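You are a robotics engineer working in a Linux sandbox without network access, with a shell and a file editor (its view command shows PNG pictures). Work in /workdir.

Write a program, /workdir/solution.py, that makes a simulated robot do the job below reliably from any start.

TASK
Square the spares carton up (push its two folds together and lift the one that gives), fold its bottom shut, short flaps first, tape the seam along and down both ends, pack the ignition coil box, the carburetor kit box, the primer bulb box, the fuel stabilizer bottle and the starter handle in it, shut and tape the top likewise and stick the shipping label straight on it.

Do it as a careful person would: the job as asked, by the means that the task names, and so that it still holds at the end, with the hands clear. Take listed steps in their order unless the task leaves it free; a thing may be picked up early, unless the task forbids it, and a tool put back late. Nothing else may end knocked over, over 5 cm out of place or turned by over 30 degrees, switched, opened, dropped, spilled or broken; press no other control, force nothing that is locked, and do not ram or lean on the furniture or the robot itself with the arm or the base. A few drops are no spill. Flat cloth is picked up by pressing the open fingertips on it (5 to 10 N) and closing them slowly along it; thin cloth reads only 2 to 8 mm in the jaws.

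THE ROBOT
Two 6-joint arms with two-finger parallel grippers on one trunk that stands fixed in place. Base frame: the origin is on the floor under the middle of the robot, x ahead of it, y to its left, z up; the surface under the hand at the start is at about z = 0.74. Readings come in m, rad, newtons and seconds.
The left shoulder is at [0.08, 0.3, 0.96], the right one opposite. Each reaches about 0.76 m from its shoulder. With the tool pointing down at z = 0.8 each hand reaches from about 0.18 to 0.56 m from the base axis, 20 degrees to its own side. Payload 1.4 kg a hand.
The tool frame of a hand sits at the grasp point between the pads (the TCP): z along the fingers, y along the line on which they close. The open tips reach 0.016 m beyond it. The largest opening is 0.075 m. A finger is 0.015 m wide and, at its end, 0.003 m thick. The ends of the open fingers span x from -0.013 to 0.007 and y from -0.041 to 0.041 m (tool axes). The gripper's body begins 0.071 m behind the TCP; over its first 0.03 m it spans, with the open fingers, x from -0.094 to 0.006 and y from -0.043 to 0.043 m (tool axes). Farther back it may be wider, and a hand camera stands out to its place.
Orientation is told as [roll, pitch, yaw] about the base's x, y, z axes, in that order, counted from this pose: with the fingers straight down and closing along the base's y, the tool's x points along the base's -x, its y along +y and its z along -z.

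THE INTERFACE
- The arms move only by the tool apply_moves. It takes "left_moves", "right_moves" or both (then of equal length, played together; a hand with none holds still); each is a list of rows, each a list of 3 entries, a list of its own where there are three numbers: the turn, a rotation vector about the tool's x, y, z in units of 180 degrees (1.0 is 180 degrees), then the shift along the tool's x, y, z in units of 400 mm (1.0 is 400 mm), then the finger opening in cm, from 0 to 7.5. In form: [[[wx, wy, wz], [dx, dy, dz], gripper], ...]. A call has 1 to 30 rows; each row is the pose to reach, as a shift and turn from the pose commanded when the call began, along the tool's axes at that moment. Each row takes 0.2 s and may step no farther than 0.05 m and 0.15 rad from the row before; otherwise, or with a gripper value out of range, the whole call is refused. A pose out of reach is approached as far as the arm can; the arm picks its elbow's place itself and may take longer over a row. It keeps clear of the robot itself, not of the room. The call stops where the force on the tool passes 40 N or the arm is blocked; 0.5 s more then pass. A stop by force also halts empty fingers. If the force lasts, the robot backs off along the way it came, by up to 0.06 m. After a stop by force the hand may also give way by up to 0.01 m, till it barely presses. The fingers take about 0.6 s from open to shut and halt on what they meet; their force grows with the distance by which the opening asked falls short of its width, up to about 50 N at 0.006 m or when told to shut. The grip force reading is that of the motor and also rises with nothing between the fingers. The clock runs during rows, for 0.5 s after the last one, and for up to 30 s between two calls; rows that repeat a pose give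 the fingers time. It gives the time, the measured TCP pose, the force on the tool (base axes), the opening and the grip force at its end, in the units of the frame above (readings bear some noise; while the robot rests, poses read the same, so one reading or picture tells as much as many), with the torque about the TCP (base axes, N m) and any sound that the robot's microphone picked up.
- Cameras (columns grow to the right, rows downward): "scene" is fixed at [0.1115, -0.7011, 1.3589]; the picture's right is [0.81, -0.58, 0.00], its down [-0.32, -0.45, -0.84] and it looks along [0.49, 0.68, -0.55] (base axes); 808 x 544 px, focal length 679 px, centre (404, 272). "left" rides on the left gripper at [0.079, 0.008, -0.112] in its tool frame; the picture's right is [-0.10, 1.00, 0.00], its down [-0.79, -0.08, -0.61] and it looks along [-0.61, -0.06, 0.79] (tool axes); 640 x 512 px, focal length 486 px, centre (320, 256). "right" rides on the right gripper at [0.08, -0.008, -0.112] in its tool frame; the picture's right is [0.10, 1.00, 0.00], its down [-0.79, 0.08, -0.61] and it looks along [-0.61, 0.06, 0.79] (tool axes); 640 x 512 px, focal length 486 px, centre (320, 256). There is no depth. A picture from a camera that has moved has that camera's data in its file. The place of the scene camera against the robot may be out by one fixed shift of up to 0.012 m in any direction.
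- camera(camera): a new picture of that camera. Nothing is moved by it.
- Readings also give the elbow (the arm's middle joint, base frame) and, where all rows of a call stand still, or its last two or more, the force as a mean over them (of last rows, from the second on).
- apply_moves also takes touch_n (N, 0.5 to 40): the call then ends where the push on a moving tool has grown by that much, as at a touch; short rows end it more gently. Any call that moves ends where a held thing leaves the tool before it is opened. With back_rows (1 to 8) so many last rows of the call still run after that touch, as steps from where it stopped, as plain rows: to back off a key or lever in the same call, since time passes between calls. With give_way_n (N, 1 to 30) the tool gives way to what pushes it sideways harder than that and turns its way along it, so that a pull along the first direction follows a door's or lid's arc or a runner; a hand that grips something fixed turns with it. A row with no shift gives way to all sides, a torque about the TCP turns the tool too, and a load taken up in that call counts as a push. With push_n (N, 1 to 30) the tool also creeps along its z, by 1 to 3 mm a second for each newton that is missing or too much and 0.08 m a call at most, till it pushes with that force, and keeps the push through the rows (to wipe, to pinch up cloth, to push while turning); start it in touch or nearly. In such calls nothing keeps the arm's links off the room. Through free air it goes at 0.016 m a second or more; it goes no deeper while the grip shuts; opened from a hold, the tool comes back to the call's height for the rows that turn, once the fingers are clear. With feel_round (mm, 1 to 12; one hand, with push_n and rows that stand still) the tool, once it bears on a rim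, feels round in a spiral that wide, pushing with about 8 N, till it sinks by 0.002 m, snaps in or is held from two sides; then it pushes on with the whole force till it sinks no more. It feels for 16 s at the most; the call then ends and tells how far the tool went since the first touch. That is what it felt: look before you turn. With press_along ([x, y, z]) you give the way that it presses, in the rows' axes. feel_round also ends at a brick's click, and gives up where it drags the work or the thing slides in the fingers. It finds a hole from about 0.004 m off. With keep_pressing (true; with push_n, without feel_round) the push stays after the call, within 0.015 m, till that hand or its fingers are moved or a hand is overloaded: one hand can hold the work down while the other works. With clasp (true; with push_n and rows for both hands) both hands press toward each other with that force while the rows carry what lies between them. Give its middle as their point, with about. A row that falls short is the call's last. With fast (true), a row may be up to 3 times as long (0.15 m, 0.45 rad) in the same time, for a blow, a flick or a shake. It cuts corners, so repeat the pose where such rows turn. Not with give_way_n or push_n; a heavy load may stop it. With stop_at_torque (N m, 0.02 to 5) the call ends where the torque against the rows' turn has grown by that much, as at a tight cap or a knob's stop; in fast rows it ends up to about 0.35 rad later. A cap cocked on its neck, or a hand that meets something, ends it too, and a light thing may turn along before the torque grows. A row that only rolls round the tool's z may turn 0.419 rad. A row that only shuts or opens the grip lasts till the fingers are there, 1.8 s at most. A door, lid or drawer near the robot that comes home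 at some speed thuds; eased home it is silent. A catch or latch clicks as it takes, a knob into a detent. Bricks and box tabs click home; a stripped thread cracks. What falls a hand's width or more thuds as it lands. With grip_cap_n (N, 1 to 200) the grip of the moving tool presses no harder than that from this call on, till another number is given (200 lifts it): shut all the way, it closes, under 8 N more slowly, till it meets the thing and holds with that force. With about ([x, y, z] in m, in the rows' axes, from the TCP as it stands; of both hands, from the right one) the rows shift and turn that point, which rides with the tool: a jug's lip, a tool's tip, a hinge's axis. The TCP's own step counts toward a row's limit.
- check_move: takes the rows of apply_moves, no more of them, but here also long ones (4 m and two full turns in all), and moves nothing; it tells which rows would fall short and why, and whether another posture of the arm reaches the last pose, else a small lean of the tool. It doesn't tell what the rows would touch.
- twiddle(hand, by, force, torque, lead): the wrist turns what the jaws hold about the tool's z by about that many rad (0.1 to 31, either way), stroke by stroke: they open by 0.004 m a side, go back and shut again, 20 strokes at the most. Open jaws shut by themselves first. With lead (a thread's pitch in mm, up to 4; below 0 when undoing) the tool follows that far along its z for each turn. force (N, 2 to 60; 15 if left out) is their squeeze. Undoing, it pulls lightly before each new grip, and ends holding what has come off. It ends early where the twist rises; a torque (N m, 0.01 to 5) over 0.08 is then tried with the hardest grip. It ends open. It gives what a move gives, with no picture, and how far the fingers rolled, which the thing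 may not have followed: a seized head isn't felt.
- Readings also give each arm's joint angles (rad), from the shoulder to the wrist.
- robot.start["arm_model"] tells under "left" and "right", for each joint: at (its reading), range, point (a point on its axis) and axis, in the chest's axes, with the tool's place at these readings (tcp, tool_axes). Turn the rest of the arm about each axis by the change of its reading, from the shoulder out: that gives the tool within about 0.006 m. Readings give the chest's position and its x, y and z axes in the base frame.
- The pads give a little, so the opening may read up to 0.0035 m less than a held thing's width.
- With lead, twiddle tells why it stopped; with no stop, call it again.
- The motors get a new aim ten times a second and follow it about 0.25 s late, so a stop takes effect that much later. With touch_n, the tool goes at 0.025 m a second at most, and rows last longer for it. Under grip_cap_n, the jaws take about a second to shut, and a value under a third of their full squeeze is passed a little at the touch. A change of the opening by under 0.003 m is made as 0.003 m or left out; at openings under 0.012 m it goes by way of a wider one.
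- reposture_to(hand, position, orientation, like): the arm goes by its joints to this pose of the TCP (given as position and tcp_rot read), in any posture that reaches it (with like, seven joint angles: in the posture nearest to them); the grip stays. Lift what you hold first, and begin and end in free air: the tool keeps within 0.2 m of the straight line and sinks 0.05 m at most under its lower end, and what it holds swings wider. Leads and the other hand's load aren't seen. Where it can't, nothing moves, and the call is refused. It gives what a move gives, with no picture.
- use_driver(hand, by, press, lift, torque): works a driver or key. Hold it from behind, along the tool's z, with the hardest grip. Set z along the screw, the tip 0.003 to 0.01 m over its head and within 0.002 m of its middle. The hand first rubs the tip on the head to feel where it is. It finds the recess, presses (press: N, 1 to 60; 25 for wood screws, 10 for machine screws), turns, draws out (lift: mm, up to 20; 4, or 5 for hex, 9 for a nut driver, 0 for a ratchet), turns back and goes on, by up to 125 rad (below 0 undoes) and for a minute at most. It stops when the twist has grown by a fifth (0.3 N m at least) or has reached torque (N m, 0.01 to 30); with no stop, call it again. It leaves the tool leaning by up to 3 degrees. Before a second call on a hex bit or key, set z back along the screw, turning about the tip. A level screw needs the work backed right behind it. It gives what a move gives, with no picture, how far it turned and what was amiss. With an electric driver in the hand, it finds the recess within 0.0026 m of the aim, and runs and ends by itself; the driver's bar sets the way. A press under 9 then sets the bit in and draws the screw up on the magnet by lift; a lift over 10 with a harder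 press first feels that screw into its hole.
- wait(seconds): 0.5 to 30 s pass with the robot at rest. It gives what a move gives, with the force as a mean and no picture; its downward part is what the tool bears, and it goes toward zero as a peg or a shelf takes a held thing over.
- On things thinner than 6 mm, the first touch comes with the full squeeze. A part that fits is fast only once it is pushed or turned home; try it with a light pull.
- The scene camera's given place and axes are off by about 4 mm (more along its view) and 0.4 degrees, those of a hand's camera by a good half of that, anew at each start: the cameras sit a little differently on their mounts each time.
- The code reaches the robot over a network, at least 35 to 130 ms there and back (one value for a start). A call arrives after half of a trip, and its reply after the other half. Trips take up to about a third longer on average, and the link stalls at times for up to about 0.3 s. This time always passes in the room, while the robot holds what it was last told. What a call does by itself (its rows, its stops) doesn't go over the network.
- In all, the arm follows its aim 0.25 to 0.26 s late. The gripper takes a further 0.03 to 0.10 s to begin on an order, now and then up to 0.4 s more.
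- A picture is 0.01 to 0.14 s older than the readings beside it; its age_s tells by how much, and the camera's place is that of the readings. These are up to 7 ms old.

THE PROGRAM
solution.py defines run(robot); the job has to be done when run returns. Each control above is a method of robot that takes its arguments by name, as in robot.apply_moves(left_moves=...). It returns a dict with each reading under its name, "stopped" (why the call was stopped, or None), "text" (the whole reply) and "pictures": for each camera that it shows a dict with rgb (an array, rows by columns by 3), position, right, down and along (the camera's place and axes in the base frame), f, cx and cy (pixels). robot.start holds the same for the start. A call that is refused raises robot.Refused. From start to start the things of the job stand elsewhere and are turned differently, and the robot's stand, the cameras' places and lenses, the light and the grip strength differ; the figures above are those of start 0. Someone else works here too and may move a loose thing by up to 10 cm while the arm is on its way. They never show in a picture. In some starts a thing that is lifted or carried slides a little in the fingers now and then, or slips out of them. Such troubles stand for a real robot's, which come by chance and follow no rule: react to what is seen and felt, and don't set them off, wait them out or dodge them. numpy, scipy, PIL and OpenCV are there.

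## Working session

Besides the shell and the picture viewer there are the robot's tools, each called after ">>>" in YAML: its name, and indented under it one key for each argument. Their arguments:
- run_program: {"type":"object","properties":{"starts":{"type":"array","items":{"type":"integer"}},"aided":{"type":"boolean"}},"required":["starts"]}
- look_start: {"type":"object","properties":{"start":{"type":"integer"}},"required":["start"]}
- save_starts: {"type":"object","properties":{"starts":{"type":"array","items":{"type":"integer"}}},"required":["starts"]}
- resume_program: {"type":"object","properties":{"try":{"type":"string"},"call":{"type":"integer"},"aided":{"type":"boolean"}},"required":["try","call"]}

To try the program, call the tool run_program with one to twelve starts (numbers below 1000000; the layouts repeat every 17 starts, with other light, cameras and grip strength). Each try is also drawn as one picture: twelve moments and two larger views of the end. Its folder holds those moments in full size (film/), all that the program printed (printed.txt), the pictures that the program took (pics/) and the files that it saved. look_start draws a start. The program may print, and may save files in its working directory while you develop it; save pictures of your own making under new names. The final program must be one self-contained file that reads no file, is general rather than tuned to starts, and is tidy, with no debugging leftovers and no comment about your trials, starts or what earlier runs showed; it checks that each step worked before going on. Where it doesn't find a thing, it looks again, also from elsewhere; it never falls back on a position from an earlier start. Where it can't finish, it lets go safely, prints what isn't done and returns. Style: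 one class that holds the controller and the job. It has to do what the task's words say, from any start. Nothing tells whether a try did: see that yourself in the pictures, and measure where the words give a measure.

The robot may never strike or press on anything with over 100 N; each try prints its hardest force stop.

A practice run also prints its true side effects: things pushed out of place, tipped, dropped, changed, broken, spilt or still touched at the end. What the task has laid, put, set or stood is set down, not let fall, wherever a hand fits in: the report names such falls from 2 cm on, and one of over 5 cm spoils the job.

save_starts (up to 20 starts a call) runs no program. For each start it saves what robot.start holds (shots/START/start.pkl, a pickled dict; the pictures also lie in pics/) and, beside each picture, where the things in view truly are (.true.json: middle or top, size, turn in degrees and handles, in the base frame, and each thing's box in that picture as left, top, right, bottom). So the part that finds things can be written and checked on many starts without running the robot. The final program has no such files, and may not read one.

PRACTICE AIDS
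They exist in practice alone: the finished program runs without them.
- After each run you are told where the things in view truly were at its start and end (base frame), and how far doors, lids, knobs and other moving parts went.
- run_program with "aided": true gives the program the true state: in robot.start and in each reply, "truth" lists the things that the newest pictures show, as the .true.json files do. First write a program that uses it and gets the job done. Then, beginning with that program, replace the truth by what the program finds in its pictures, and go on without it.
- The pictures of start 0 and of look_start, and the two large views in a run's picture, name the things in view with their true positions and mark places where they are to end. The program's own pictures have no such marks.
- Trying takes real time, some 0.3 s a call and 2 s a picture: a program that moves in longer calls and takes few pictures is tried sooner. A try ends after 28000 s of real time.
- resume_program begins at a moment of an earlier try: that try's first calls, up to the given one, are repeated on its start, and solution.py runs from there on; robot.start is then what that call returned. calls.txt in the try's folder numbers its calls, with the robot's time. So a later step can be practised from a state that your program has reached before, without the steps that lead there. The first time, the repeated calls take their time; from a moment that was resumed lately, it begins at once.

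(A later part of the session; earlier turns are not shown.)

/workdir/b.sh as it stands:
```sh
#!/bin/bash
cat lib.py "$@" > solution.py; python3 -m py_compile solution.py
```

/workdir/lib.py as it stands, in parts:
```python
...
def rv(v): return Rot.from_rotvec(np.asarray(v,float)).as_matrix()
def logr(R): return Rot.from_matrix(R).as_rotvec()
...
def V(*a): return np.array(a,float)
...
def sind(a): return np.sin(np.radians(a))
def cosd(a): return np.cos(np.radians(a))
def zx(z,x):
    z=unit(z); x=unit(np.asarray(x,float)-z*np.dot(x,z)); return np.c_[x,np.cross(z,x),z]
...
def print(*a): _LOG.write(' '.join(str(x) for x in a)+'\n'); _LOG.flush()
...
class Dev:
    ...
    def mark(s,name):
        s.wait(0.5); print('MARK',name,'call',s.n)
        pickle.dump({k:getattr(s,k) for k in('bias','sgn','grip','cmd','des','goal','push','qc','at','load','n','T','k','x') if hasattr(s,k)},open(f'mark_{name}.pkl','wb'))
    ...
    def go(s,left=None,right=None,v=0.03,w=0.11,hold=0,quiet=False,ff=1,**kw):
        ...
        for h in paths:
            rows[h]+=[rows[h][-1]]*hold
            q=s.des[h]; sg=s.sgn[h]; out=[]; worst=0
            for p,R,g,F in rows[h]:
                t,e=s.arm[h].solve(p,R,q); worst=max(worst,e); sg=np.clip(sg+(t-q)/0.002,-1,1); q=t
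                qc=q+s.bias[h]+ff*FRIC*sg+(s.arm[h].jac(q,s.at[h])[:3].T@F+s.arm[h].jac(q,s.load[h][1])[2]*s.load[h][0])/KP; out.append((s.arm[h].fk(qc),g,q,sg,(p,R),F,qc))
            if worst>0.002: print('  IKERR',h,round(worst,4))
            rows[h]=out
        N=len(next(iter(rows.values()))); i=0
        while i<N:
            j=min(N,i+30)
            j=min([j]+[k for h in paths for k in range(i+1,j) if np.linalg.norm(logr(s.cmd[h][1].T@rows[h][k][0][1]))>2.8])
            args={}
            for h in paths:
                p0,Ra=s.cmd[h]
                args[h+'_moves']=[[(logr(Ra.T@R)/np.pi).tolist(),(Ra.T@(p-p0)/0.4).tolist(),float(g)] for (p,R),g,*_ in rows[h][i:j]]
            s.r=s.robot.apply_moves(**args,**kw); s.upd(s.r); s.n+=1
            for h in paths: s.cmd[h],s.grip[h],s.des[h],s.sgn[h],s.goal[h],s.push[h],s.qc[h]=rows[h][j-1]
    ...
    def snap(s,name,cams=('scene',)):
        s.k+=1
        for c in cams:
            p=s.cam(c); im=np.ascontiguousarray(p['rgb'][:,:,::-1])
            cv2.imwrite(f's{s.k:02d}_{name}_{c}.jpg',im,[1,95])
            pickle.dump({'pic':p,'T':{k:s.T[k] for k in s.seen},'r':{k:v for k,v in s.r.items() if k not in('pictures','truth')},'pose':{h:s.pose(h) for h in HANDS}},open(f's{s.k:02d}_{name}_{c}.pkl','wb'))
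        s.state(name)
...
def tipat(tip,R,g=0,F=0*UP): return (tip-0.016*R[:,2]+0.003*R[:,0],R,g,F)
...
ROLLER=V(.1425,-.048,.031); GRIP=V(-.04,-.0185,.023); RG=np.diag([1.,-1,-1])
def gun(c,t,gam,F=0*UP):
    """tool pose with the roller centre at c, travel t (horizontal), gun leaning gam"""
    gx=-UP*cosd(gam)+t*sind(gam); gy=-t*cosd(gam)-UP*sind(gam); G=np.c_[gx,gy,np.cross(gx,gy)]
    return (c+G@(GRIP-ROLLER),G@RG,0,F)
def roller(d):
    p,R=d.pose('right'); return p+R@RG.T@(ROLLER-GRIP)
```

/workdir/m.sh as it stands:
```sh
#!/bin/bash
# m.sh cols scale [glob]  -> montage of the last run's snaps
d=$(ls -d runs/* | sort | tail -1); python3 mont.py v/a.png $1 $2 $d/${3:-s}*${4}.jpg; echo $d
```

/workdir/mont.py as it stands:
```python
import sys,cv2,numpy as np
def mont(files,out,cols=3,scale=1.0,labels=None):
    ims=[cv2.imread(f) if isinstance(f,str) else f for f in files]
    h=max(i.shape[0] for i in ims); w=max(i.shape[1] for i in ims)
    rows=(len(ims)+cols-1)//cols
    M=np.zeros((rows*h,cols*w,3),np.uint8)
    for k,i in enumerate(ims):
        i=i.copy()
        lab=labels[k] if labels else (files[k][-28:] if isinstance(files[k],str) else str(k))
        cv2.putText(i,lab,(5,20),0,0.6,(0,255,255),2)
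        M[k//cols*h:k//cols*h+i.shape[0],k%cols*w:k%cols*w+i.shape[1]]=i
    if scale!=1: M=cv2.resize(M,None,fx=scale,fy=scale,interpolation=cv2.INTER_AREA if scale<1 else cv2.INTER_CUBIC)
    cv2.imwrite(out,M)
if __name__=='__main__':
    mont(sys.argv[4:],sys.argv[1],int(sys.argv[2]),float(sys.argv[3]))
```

```bash
cd /workdir && d=$(./m.sh 3 0.7) && cat $d/log.txt
```

```text
 #1 t=4.8 l p [0.327 0.249 0.899] e [-2.5 -1.4 -1.4] deg [-0.2  0.3  0. ] F [0.1, 0.6, 0.5] T [-0.01, -0.01, 0.0] w 0.0 q [0.16 0.23 1.89 1.04 1.57 0.18]
 #1 t=4.8 r p [ 0.422 -0.389  0.864] e [-1.3 -2.2  0.8] deg [-0.4  0.2 -0.3] F [-0.6, 0.7, 0.1] T [0.0, 0.04, -0.02] w 0.045 q [-0.36  0.47  1.69  0.94  1.57  1.17]
 #2 t=7.2 r p [ 0.421 -0.388  0.763] e [-1.4 -2.1 -0. ] deg [-0.5  0.1 -0.4] F [-0.7, 0.4, -0.2] T [0.01, 0.02, 0.01] w 0.045 q [-0.36  0.66  1.84  0.6   1.57  1.17]
== pre #3 carton [0.357, 0.124, 0.742] -76.0 0  kw=178 fbf=0 ftf=0 lbf=0 ltf=0 lw=2
 #4 t=9.2 r p [ 0.422 -0.389  0.763] e [-1.1 -2.3 -0.4] deg [-0.5 -0.1 -0.4] F [1.0, -1.1, 2.6] T [0.01, 0.18, 0.12] w 0.0218 q [-0.36  0.66  1.84  0.59  1.57  1.17]
 #5 t=11.4 r p [ 0.42  -0.392  0.781] e [ -3.4  -5.3 -12.4] deg [-1.3  0.9 -0.6] F [-0.2, -0.5, -5.1] T [-0.26, -0.13, 0.0] w 0.0218 q [-0.37  0.62  1.82  0.66  1.59  1.17]
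== lift #7 carton [0.357, 0.124, 0.742] -76.0 0  kw=178 fbf=0 ftf=0 lbf=0 ltf=0 lw=2
 #8 t=14.5 r p [ 0.424 -0.394  0.95 ] e [  1.2  -7.2 -12.7] deg [-1.3  1.1 -0.7] F [-0.1, -0.2, -5.1] T [-0.27, -0.13, 0.02] w 0.0218 q [-0.37  0.43  1.4   1.29  1.59  1.17]
== lift2 #10 carton [0.357, 0.124, 0.742] -76.0 0  kw=178 fbf=0 ftf=0 lbf=0 ltf=0 lw=2
{'name': 'red tape gun', 'centre': [0.405, -0.352, 0.956], 'size': [0.307, 0.125, 0.058], 'yaw': 91.0, 'tilt': 1, 'foot_top_z': [0.923, 0.988], 'handles': [[0.424, -0.445, 0.957]]}
 #11 t=16.4 r p [ 0.421 -0.394  0.905] e [-2.2 -7.5 -7.7] deg [-2.   0.6 -0.7] F [0.9, -1.4, -3.2] T [-0.3, -0.11, -0.04] w 0.0218 q [-0.37  0.42  1.58  1.1   1.6   1.17]
 #12 t=18.2 r p [ 0.423 -0.395  0.951] e [ -0.3  -8.3 -12.5] deg [-1.8  1.2 -0.7] F [0.4, -0.1, -4.8] T [-0.29, -0.13, 0.0] w 0.0218 q [-0.37  0.42  1.4   1.28  1.6   1.17]
 #14 t=28.6 r p [0.487 0.009 1.02 ] e [ -2.1   0.7 -22.3] deg [-1.7  4.8 -0.5] F [-0.1, 0.3, -4.5] T [0.0, 0.07, -0.04] w 0.0218 q [ 0.33  0.48  1.78 -0.66  0.34 -0.01]
== upright #16 carton [0.357, 0.124, 0.742] -76.0 0  ktf=0 fbf=0 ftf=0 lbf=0 ltf=0 lw=2 rtf=0
{'name': 'red tape gun', 'centre': [0.496, 0.004, 0.977], 'size': [0.307, 0.125, 0.058], 'yaw': -151.0, 'tilt': 87, 'foot_top_z': [0.818, 1.136], 'handles': [[0.486, 0.008, 1.072]]}
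[0.4136 0.1528 0.9001] (array([[ 0.2882,  0.241 ,  1.9057,  0.646 ,  1.1103, -1.0034]]), array([[2.7313, 1.7769, 1.1486, 0.8898, 1.0754, 1.0561]]))
MARK gun call 17
```

View /workdir/v/a.png

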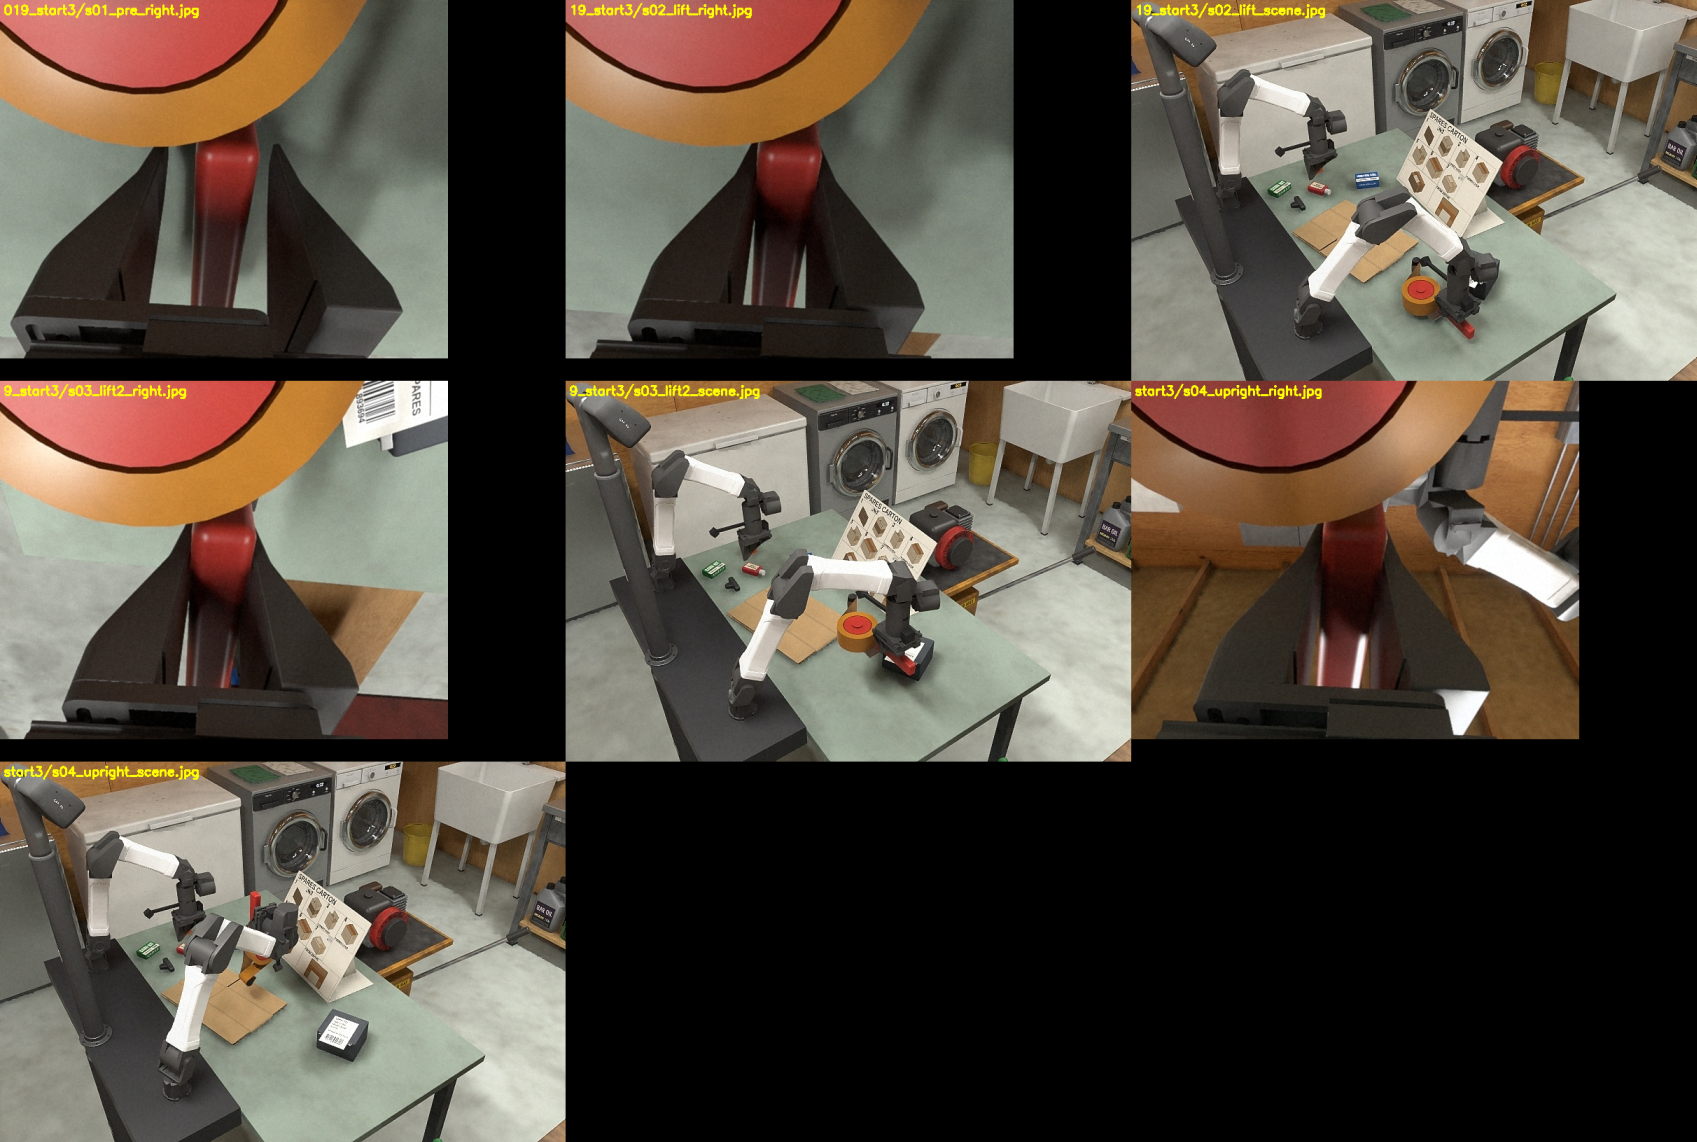

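```bash
cd /workdir && cat > e11.py <<'E'
def run(robot):
    d=Dev(robot,3,'/workdir/runs/019_start3/mark_gun.pkl')
    d.load['right']=(4.5,V(.062,-.012,-.005)); d.at['right']=RG.T@(ROLLER-GRIP)
    RL=zx(-Y*sind(35)-UP*cosd(35),Y); tl=V(.39,.14,.75); t=-X
    def st(n,c=['left']):
        d.snap(n,c); print('   roller',roller(d))
    d.go(left=[tipat(tl+.1*UP,RL),tipat(tl+.005*UP,RL)],right=gun(V(.47,-.02,.8),t,-20),hold=1)
    d.go(left=tipat(tl,RL,0,-12*UP),hold=1); st('above')
    z=.7525+.012
    d.go(right=gun(V(.47,-.02,z),t,-20),v=.008,hold=1); st('touch')
    d.go(right=gun(V(.47,-.02,z),t,-20,-6*UP),hold=2); st('press')
    for x in(.45,.42,.39,.36,.33):
        d.go(right=gun(V(x,-.02,z),t,-20,-6*UP),v=.006,hold=0); st(f'x{x}')
    d.mark('laid')
    for g in (20,40,50,60,70):
        d.go(right=gun(V(x,-.02,z),t,g,-6*UP),w=.05,hold=1); st(f'g{g}')
    d.go(right=gun(V(x-.01,-.02,z+.03),t,g),v=.006,hold=1); st('off',['left','scene'])
E
./b.sh e11.py
```

```text
(no output)
```

>>> resume_program:
  try: "019_start3"
  call: 17
  aided: true

```text
start 3: the program crashed; ended at 30 s after 1 calls; force stops 0; side effects: spares gun is still touched; picture: runs/020_start3/film.png
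truly, at the start (base frame, m): spares carton middle [0.357, 0.124, 0.742], turned -76.0 degrees; ignition coil box middle [0.568, 0.298, 0.758], turned -24.0 degrees; spares carton inside top [0.316, 0.114, 0.818], turned -76.0 degrees; carburetor kit box middle [0.275, 0.443, 0.752], turned 23.0 degrees; primer bulb box middle [0.443, 0.494, 0.756], turned -74.0 degrees; fuel stabilizer bottle middle [0.397, 0.355, 0.753], turned -61.0 degrees; starter handle middle [0.289, 0.322, 0.75], turned -93.0 degrees; shipping label middle [0.549, -0.338, 0.815], turned -63.0 degrees; spares carton back bottom flap middle [0.308, -0.042, 0.751], turned to 0.0 degrees (shut 90.0, open 0.0); spares carton right bottom flap middle [0.319, -0.071, 0.744], turned to -0.0 degrees (shut 90.0, open 0.0); spares carton front bottom flap middle [0.273, 0.103, 0.742], turned to 0.0 degrees (shut 90.0, open 0.0); spares carton back wall middle [0.392, -0.022, 0.751], turned to 178.0 degrees (shut 90.0, open 0.0); spares carton left bottom flap middle [0.27, 0.134, 0.748], turned to 0.0 degrees (shut 90.0, open 0.0); spares carton right wall middle [0.399, -0.052, 0.744], turned to 2.0 degrees (shut 90.0, open 0.0); spares carton left wall middle [0.35, 0.153, 0.748], turned to 2.0 degrees (shut 90.0, open 0.0); spares carton back top flap middle [0.476, -0.002, 0.751], turned to 0.0 degrees (shut 90.0, open 0.0)
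truly, at the end (base frame, m): spares carton middle [0.357, 0.124, 0.742], turned -76.0 degrees; ignition coil box middle [0.568, 0.298, 0.758], turned -24.0 degrees; spares carton inside top [0.316, 0.114, 0.818], turned -76.0 degrees; carburetor kit box middle [0.275, 0.443, 0.752], turned 23.0 degrees; primer bulb box middle [0.443, 0.494, 0.756], turned -74.0 degrees; fuel stabilizer bottle middle [0.397, 0.355, 0.753], turned -61.0 degrees; starter handle middle [0.289, 0.322, 0.75], turned -93.0 degrees; shipping label middle [0.549, -0.338, 0.815], turned -63.0 degrees; red tape gun middle [0.496, 0.004, 0.977], turned -151.0 degrees; spares carton left wall middle [0.35, 0.153, 0.748], turned to 2.0 degrees (shut 90.0, open 0.0); spares carton left top flap middle [0.43, 0.172, 0.748], turned to 0.0 degrees (shut 90.0, open 0.0); spares carton left bottom flap middle [0.27, 0.134, 0.748], turned to 0.0 degrees (shut 90.0, open 0.0); spares carton front top flap middle [0.441, 0.144, 0.742], turned to 0.0 degrees (shut 90.0, open 0.0); spares carton front bottom flap middle [0.273, 0.103, 0.742], turned to 0.0 degrees (shut 90.0, open 0.0); spares carton back top flap middle [0.476, -0.002, 0.751], turned to 0.0 degrees (shut 90.0, open 0.0); spares carton right top flap middle [0.479, -0.032, 0.744], turned to -0.0 degrees (shut 90.0, open 0.0)
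truly, parts that move: spares carton back bottom flap turns from 90 (shut) to 0 (open) degrees: 0 at the start, 0 to 0 on the way, 0 at the end; spares carton right bottom flap turns from 90 (shut) to 0 (open) degrees: -0 at the start, -0 to -0 on the way, -0 at the end; spares carton front bottom flap turns from 90 (shut) to 0 (open) degrees: 0 at the start, 0 to 0 on the way, 0 at the end; spares carton back wall turns from 90 (shut) to 0 (open) degrees: 178 at the start, 178 to 178 on the way, 178 at the end; spares carton left bottom flap turns from 90 (shut) to 0 (open) degrees: 0 at the start, 0 to 0 on the way, 0 at the end; spares carton right wall turns from 90 (shut) to 0 (open) degrees: 2 at the start, 2 to 2 on the way, 2 at the end; spares carton left wall turns from 90 (shut) to 0 (open) degrees: 2 at the start, 2 to 2 on the way, 2 at the end; spares carton back top flap turns from 90 (shut) to 0 (open) degrees: 0 at the start, 0 to 0 on the way, 0 at the end
Traceback (most recent call last):
  File "solution.py", line 223, in run
    d.go(left=[tipat(tl+.1*UP,RL),tipat(tl+.005*UP,RL)],right=gun(V(.47,-.02,.8),t,-20),hold=1)
    ~~~~^^^^^^^^^^^^^^^^^^^^^^^^^^^^^^^^^^^^^^^^^^^^^^^^^^^^^^^^^^^^^^^^^^^^^^^^^^^^^^^^^^^^^^^
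  File "solution.py", line 124, in go
    s.r=s.robot.apply_moves(**args,**kw); s.upd(s.r); s.n+=1
        ~~~~~~~~~~~~~~~~~~~^^^^^^^^^^^^^
Refused: row 1 steps farther than a row can; nothing moved
```

```bash
cd /workdir && d=$(./m.sh 4 0.7 s left) && cat $d/log.txt
```

```text
[ WARN:0@0.009] global loadsave.cpp:275 findDecoder imread_('runs/020_start3/s*left.jpg'): can't open/read file: check file path/integrity
Traceback (most recent call last):
  File "/workdir/mont.py", line 15, in <module>
    mont(sys.argv[4:],sys.argv[1],int(sys.argv[2]),float(sys.argv[3]))
    ~~~~^^^^^^^^^^^^^^^^^^^^^^^^^^^^^^^^^^^^^^^^^^^^^^^^^^^^^^^^^^^^^^
  File "/workdir/mont.py", line 4, in mont
    h=max(i.shape[0] for i in ims); w=max(i.shape[1] for i in ims)
  File "/workdir/mont.py", line 4, in <genexpr>
    h=max(i.shape[0] for i in ims); w=max(i.shape[1] for i in ims)
          ^^^^^^^
AttributeError: 'NoneType' object has no attribute 'shape'
```

View /workdir/v/a.png

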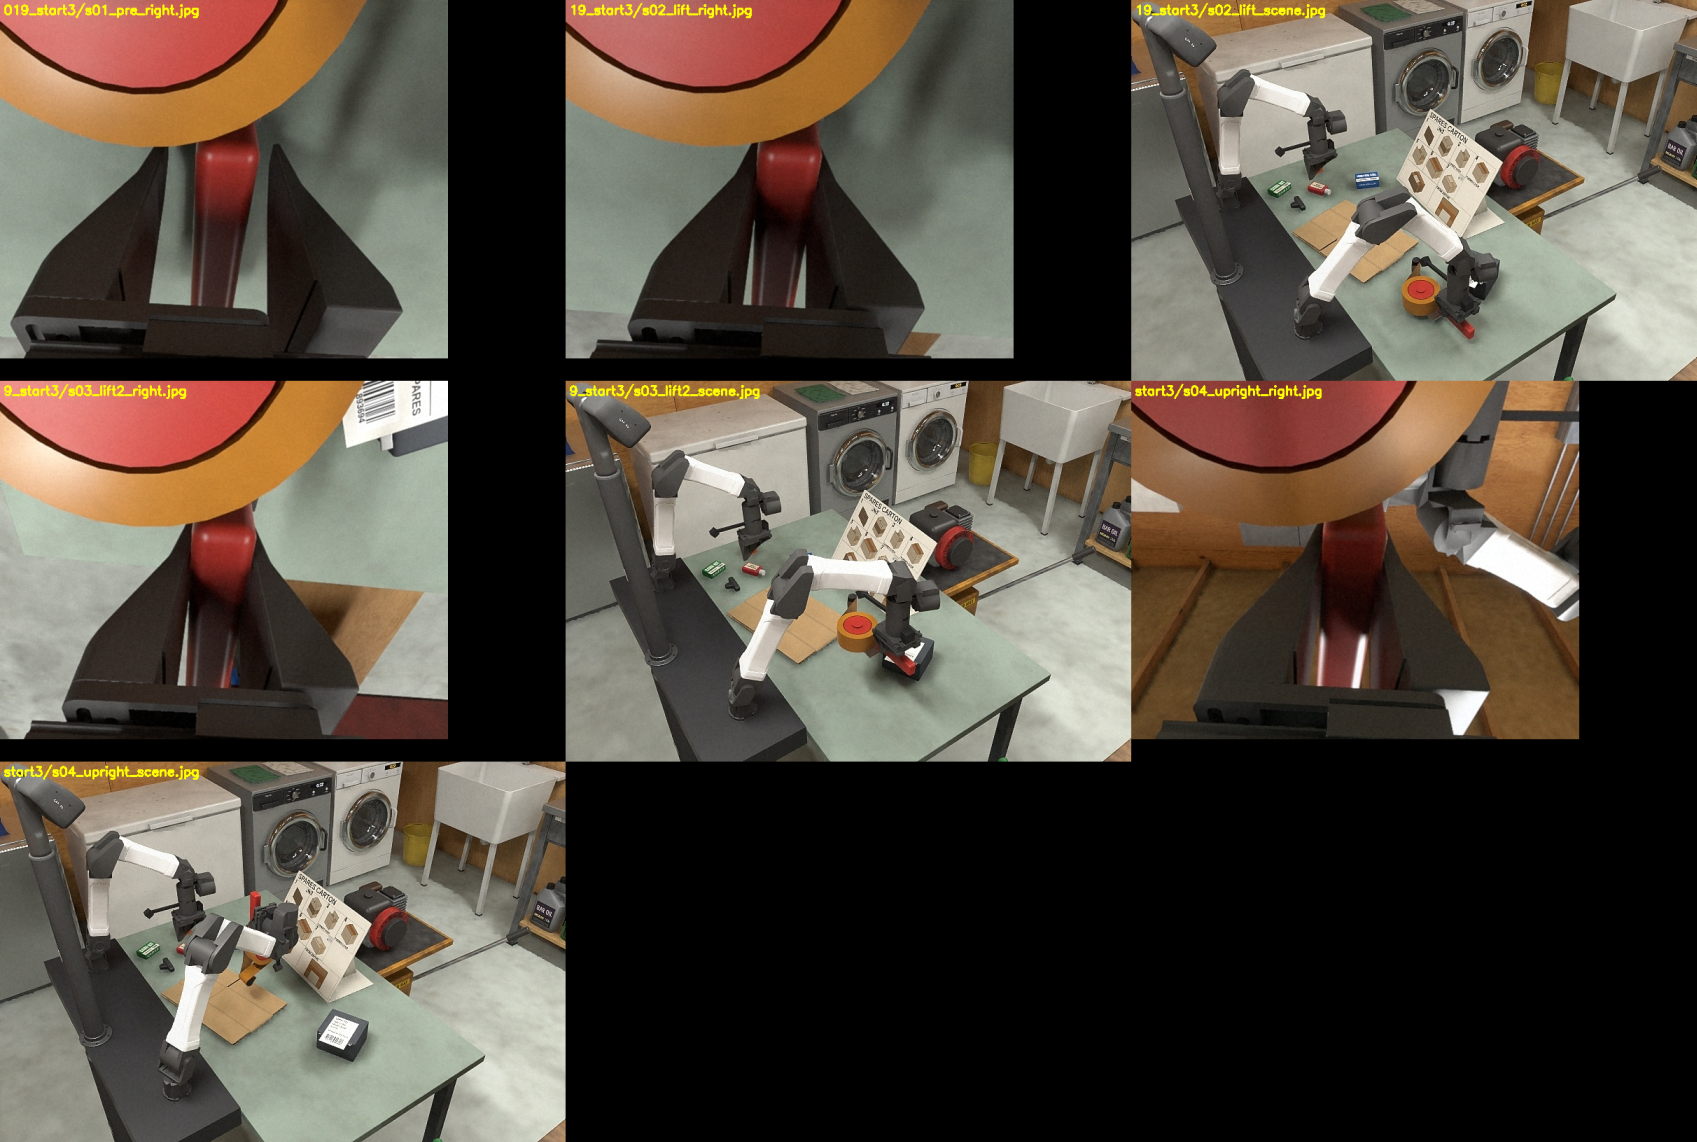

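```bash
cd /workdir && python3 - <<'E'
s=open('lib.py').read()
s=s.replace("        N=len(next(iter(rows.values()))); i=0\n","""        new={h:[] for h in paths}; last={h:s.cmd[h] for h in paths}
        for k in range(len(rows[h])):
            W={h:logr(last[h][1].T@rows[h][k][0][1]) for h in paths}
            m=int(max(max(np.linalg.norm(W[h])/.14,np.linalg.norm(rows[h][k][0][0]-last[h][0])/.048) for h in paths))+1
            for h in paths:
                r=rows[h][k]; new[h]+=[((last[h][0]+(r[0][0]-last[h][0])*j/m,last[h][1]@rv(W[h]*j/m)),*r[1:]) for j in range(1,m+1)]; last[h]=r[0]
        rows=new
        N=len(next(iter(rows.values()))); i=0
""")
open('lib.py','w').write(s)
E
cat > m.sh <<'E'
#!/bin/bash
d=$(ls -d runs/* | sort | tail -1); python3 -c "import cv2,numpy;cv2.imwrite('v/a.png',numpy.zeros((8,8,3),'u1'))"; python3 mont.py v/a.png $1 $2 $d/${3:-s}*${4}.jpg 2>/dev/null; echo $d
E
./b.sh e11.py
```

```text
(no output)
```

>>> resume_program:
  try: "019_start3"
  call: 17
  aided: true

```text
start 3: the program ran to its end; ended at 62 s after 31 calls; force stops 0; side effects: spares carton left is still touched; spares gun is still touched; picture: runs/021_start3/film.png
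truly, at the start (base frame, m): spares carton middle [0.357, 0.124, 0.742], turned -76.0 degrees; ignition coil box middle [0.568, 0.298, 0.758], turned -24.0 degrees; spares carton inside top [0.316, 0.114, 0.818], turned -76.0 degrees; carburetor kit box middle [0.275, 0.443, 0.752], turned 23.0 degrees; primer bulb box middle [0.443, 0.494, 0.756], turned -74.0 degrees; fuel stabilizer bottle middle [0.397, 0.355, 0.753], turned -61.0 degrees; starter handle middle [0.289, 0.322, 0.75], turned -93.0 degrees; shipping label middle [0.549, -0.338, 0.815], turned -63.0 degrees; spares carton back bottom flap middle [0.308, -0.042, 0.751], turned to 0.0 degrees (shut 90.0, open 0.0); spares carton right bottom flap middle [0.319, -0.071, 0.744], turned to -0.0 degrees (shut 90.0, open 0.0); spares carton front bottom flap middle [0.273, 0.103, 0.742], turned to 0.0 degrees (shut 90.0, open 0.0); spares carton back wall middle [0.392, -0.022, 0.751], turned to 178.0 degrees (shut 90.0, open 0.0); spares carton left bottom flap middle [0.27, 0.134, 0.748], turned to 0.0 degrees (shut 90.0, open 0.0); spares carton right wall middle [0.399, -0.052, 0.744], turned to 2.0 degrees (shut 90.0, open 0.0); spares carton left wall middle [0.35, 0.153, 0.748], turned to 2.0 degrees (shut 90.0, open 0.0); spares carton back top flap middle [0.476, -0.002, 0.751], turned to 0.0 degrees (shut 90.0, open 0.0)
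truly, at the end (base frame, m): ignition coil box middle [0.568, 0.298, 0.758], turned -24.0 degrees; spares carton inside top [0.316, 0.114, 0.818], turned -77.0 degrees; carburetor kit box middle [0.275, 0.443, 0.752], turned 23.0 degrees; primer bulb box middle [0.443, 0.494, 0.756], turned -74.0 degrees; fuel stabilizer bottle middle [0.397, 0.355, 0.753], turned -61.0 degrees; starter handle middle [0.289, 0.322, 0.75], turned -93.0 degrees; shipping label middle [0.549, -0.338, 0.815], turned -63.0 degrees; spares carton left wall middle [0.35, 0.153, 0.748], turned to 2.0 degrees (shut 90.0, open 0.0); spares carton left top flap middle [0.43, 0.172, 0.748], turned to 0.0 degrees (shut 90.0, open 0.0); red tape gun middle [0.476, -0.014, 0.828], turned 179.0 degrees; spares carton back top flap middle [0.476, -0.002, 0.751], turned to 0.5 degrees (shut 90.0, open 0.0); spares carton left bottom flap middle [0.27, 0.133, 0.748], turned to 0.0 degrees (shut 90.0, open 0.0); spares carton front bottom flap middle [0.273, 0.103, 0.742], turned to 0.0 degrees (shut 90.0, open 0.0); spares carton back wall middle [0.392, -0.022, 0.751], turned to 178.0 degrees (shut 90.0, open 0.0); spares carton right wall middle [0.399, -0.052, 0.744], turned to 2.0 degrees (shut 90.0, open 0.0); spares carton back bottom flap middle [0.308, -0.043, 0.751], turned to 0.5 degrees (shut 90.0, open 0.0)
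truly, parts that move: spares carton back bottom flap turns from 90 (shut) to 0 (open) degrees: 0 at the start, 0 to 0.5 on the way, 0.5 at the end; spares carton right bottom flap turns from 90 (shut) to 0 (open) degrees: -0 at the start, -0.1 to -0 on the way, -0.1 at the end; spares carton front bottom flap turns from 90 (shut) to 0 (open) degrees: 0 at the start, 0 to 0 on the way, 0 at the end; spares carton back wall turns from 90 (shut) to 0 (open) degrees: 178 at the start, 178 to 178 on the way, 178 at the end; spares carton left bottom flap turns from 90 (shut) to 0 (open) degrees: 0 at the start, 0 to 0 on the way, 0 at the end; spares carton right wall turns from 90 (shut) to 0 (open) degrees: 2 at the start, 2 to 2 on the way, 2 at the end; spares carton left wall turns from 90 (shut) to 0 (open) degrees: 2 at the start, 2 to 2 on the way, 2 at the end; spares carton back top flap turns from 90 (shut) to 0 (open) degrees: 0 at the start, 0 to 0.5 on the way, 0.5 at the end
```

```bash
cd /workdir && d=$(./m.sh 4 0.7 s left) && cat $d/log.txt
```

```text
 #18 t=34.7 l p [0.389 0.15  0.768] e [-1.  -1.8  1.1] deg [ 0.  -0.2 -0.3] F [0.2, -0.3, 0.4] T [0.01, 0.02, 0.03] w 0.0 q [ 0.27  0.54  2.09  0.34  0.99 -1.24]
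 #18 t=34.7 r p [ 0.436 -0.011  0.98 ] e [ 1.1  1.1 -1.2] deg [-0.2  0.1 -0.2] F [0.7, 0.3, -4.4] T [0.03, 0.21, 0.01] w 0.0218 q [ 0.34  0.38  2.21 -1.05  0.34 -0.37]
 #19 t=36.7 l p [0.388 0.153 0.764] e [-1.7  1.5  3.1] deg [ 0.6 -0.1 -0.2] F [-2.3, 1.3, 17.7] T [0.03, -0.02, -0.02] w 0.0 q [ 0.27  0.55  2.09  0.34  1.   -1.24]
== above #20 carton [0.357, 0.124, 0.742] -76.0 0 (stale) kbf=0 ktf=0 kw=178 fbf=0 lbf=0 ltf=0 lw=2 rbf=0 rtf=0 rw=2
   roller [ 0.4706 -0.0198  0.7987]
 #21 t=38.5 r p [ 0.435 -0.011  0.949] e [-0.5  1.5  3.3] deg [ 0.3 -1.1 -0.2] F [-0.3, 0.0, -3.7] T [0.02, 0.18, -0.02] w 0.0218 q [ 0.34  0.48  2.25 -1.22  0.34 -0.36]
== touch #22 carton [0.357, 0.124, 0.742] -76.0 0 (stale) kbf=0 ktf=0 kw=178 fbf=0 lbf=0 ltf=0 lw=2 rbf=0 rtf=0 rw=2
   roller [ 0.4731 -0.0178  0.7685]
 #23 t=40.2 r p [ 0.434 -0.01   0.947] e [-1.7  2.   1.2] deg [ 0.2 -0.7 -0.1] F [-0.2, 0.2, 2.1] T [0.03, -0.01, 0.0] w 0.0218 q [ 0.34  0.49  2.25 -1.23  0.34 -0.36]
== press #24 carton [0.357, 0.124, 0.742] -76.0 0 (stale) kbf=0 ktf=0 kw=178 fbf=0 lbf=0 ltf=0 lw=2 rbf=0 rtf=0 rw=2
   roller [ 0.4706 -0.0173  0.7661]
 #25 t=41.6 r p [ 0.418 -0.011  0.947] e [2.5 0.9 1.4] deg [ 0.4 -1.6 -0.5] F [2.6, -1.3, 2.1] T [-0.13, -0.16, 0.0] w 0.0218 q [ 0.36  0.45  2.33 -1.28  0.36 -0.36]
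== x0.45 #26 carton [0.357, 0.124, 0.742] -76.0 0 (stale) kbf=0 ktf=0 kw=178 fbf=0 lbf=0 ltf=0 lw=2 rbf=0 rtf=0 rw=2
   roller [ 0.4574 -0.018   0.7669]
 #27 t=43.2 r p [ 0.387 -0.011  0.949] e [2.2 0.8 2.8] deg [ 0.5 -1.6 -0.4] F [1.4, -0.1, 1.8] T [0.07, -0.16, 0.02] w 0.0218 q [ 0.39  0.38  2.45 -1.32  0.39 -0.37]
== x0.42 #28 carton [0.357, 0.124, 0.742] -76.0 0 (stale) kbf=0 ktf=0 kw=178 fbf=0 lbf=0 ltf=0 lw=2 rbf=0 rtf=0 rw=2
   roller [ 0.4271 -0.018   0.7682]
 #29 t=44.9 r p [ 0.358 -0.011  0.948] e [2.3 1.  2.2] deg [ 0.4 -1.4 -0.4] F [2.3, -0.4, 2.1] T [0.1, -0.15, 0.01] w 0.0218 q [ 0.43  0.31  2.56 -1.36  0.43 -0.37]
== x0.39 #30 carton [0.357, 0.124, 0.742] -76.0 0 (stale) kbf=0 ktf=0 kw=178 fbf=0 lbf=0 ltf=0 lw=2 rbf=0 rtf=0 rw=2
   roller [ 0.3968 -0.0181  0.7676]
 #31 t=46.5 r p [ 0.327 -0.012  0.949] e [2.  0.  2.8] deg [ 0.4 -1.6 -0.3] F [1.9, -0.1, 0.2] T [0.08, -0.14, -0.04] w 0.0218 q [ 0.48  0.24  2.68 -1.4   0.48 -0.37]
== x0.36 #32 carton [0.357, 0.124, 0.742] -76.0 0 (stale) kbf=0 ktf=0 kw=178 fbf=0 lbf=0 ltf=0 lw=2 rbf=0 rtf=0 rw=2
   roller [ 0.3671 -0.0188  0.7682]
 #33 t=48.1 r p [ 0.298 -0.011  0.949] e [2.9 0.7 2.7] deg [ 0.5 -1.7 -0.4] F [1.9, -0.2, 1.5] T [0.03, -0.17, 0.03] w 0.0218 q [ 0.53  0.18  2.78 -1.44  0.54 -0.37]
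== x0.33 #34 carton [0.357, 0.124, 0.742] -76.0 0 (stale) kbf=0 ktf=0 kw=178 fbf=0 lbf=0 ltf=0 lw=2 rbf=0 rtf=0 rw=2
   roller [ 0.3383 -0.0179  0.7683]
MARK laid call 35
 #36 t=52.9 r p [ 0.423 -0.014  0.929] e [ 2.9 -1.8  3.2] deg [ 0.1 -1.6 -0.7] F [-0.8, 0.2, 0.4] T [0.13, 0.28, -0.05] w 0.0218 q [ 0.32  0.58  2.19 -1.25  0.33  0.32]
== g20 #37 carton [0.357, 0.124, 0.742] -76.0 0 (stale) kbf=0 ktf=0 kw=178 fbf=0 lbf=0 ltf=0 lw=2 rbf=0 rtf=0 rw=2
   roller [ 0.3373 -0.0204  0.7653]
 #38 t=55.1 r p [ 0.473 -0.013  0.887] e [ 2.8 -1.5  1.7] deg [ 0.  -1.2 -0.6] F [-1.6, 0.3, 0.5] T [0.14, 0.48, -0.07] w 0.0218 q [ 0.27  0.87  1.88 -1.24  0.28  0.67]
== g40 #39 carton [0.357, 0.124, 0.742] -76.0 0 (stale) kbf=0 ktf=0 kw=178 fbf=0 lbf=0 ltf=0 lw=2 rbf=0 rtf=0 rw=2
   roller [ 0.3354 -0.02    0.7632]
 #40 t=56.7 r p [ 0.494 -0.012  0.88 ] e [ 5.3  0.5 20.5] deg [ 1.4 -6.2  0.3] F [-2.3, 0.3, 4.8] T [-0.21, 0.25, -0.03] w 0.0218 q [ 0.26  1.    1.72 -1.29  0.25  0.84]
== g50 #41 carton [0.357, 0.124, 0.742] -76.0 0 (stale) kbf=0 ktf=0 kw=178 fbf=0 lbf=0 ltf=0 lw=2 rbf=0 rtf=0 rw=2
   roller [ 0.3465 -0.018   0.7683]
 #42 t=58.3 r p [ 0.514 -0.011  0.872] e [11.   1.1 42.1] deg [ 2.3 -7.5  0.7] F [-1.4, -0.9, 10.5] T [-0.45, 0.67, 0.02] w 0.0218 q [ 0.25  1.12  1.56 -1.32  0.23  1.07]
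== g60 #43 carton [0.357, 0.124, 0.742] -76.0 0 (stale) kbf=0 ktf=0 kw=178 fbf=0 lbf=0 ltf=0 lw=2 rbf=0 rtf=0 rw=2
   roller [ 0.3513 -0.0178  0.7842]
 #44 t=60.2 r p [ 0.535 -0.012  0.86 ] e [23.9  0.1 60.7] deg [ 3.1 -7.5 -1.7] F [0.5, -0.3, 14.3] T [-0.53, 1.04, 0.1] w 0.022 q [ 0.24  1.24  1.4  -1.34  0.26  1.29]
== g70 #45 carton [0.357, 0.124, 0.742] -76.0 0 (stale) kbf=0 ktf=0 kw=178 fbf=0 lbf=0 ltf=0 lw=2 rtf=0 rw=2
   roller [ 0.3598 -0.012   0.8017]
 #46 t=62.2 r p [ 0.516 -0.01   0.857] e [14.   2.3 28.3] deg [ 1.6 -1.4 -2.3] F [1.7, -0.4, 1.3] T [0.17, 0.04, -0.01] w 0.022 q [ 0.25  1.17  1.54 -1.29  0.29  1.28]
== off #48 carton [0.357, 0.124, 0.742] -76.0 0 (stale) kbf=0 ktf=0 kw=178 fbf=0 lbf=0 ltf=0 lw=2 rw=2
   roller [ 0.3348 -0.0094  0.8183]
```

View /workdir/v/a.png

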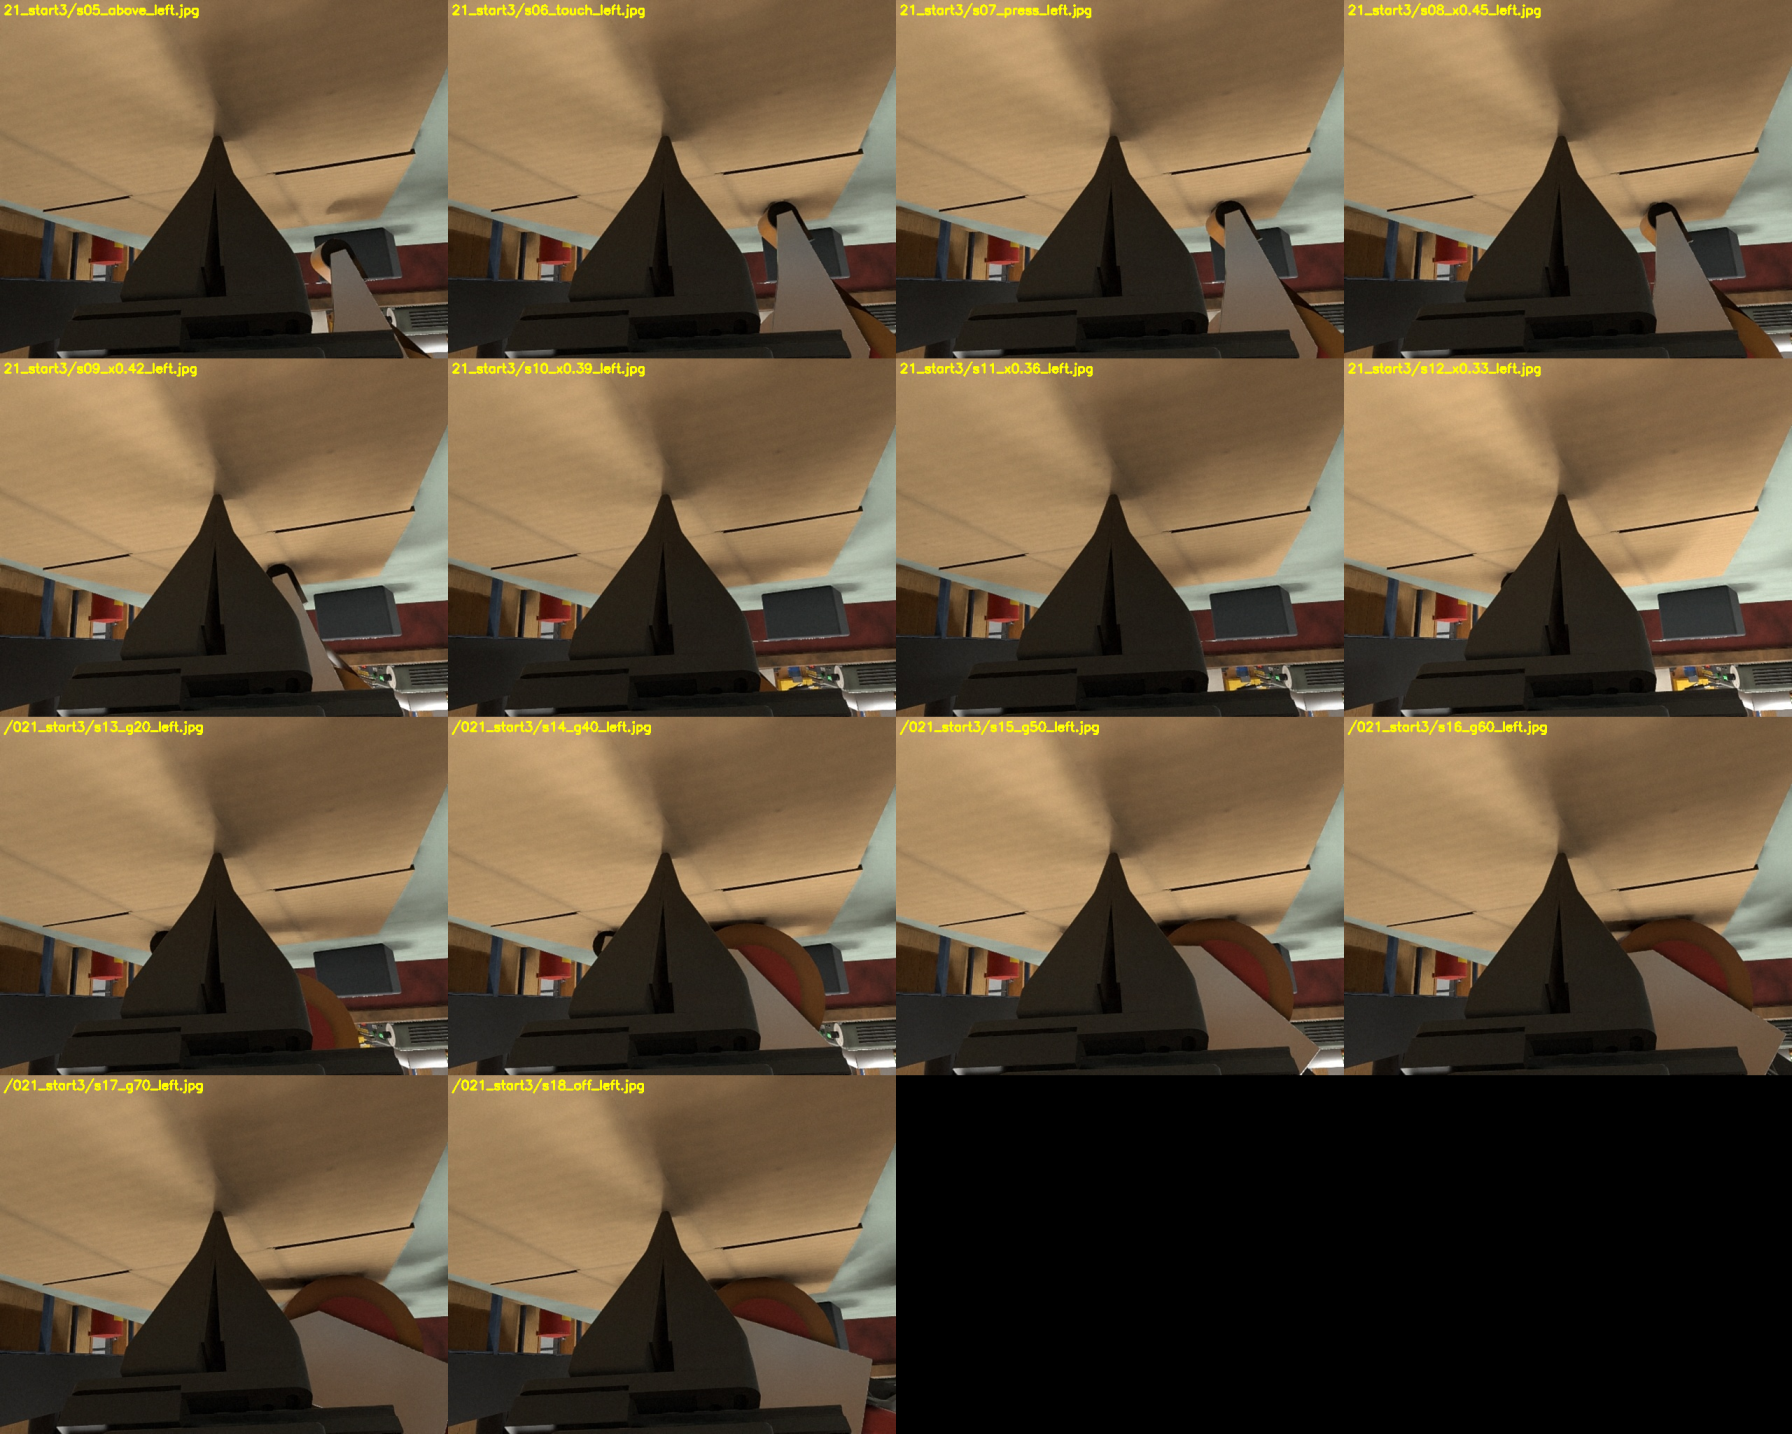

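```bash
cd /workdir && python3 - <<'E'
import cv2,glob,numpy as np
from mont import mont
d='runs/021_start3/'
ims=[]
for n in('s05','s07','s08','s09'):
    im=cv2.imread(glob.glob(d+n+'*left.jpg')[0])[250:450,380:600][::-1,::-1]
    ims.append(cv2.resize((255*(im/255)**.6).astype('u1'),None,fx=2.5,fy=2.5,interpolation=cv2.INTER_CUBIC))
im=cv2.imread(glob.glob(d+'s18*scene.jpg')[0])[230:430,230:450]; ims.append(cv2.resize(im,None,fx=2.5,fy=2.5,interpolation=cv2.INTER_CUBIC))
mont(ims,'v/a.png',3)
E
ls runs/021_start3/film; ls runs/*/s*leaf* v/*.png 2>/dev/null
```

```text
00_29s.png
01_35s.png
02_35s.png
03_40s.png
04_47s.png
05_47s.png
06_53s.png
07_53s.png
08_58s.png
09_62s.png
10_62s.png
11_62s.png
v/a.png
v/b.png
v/c.png
v/d.png
```

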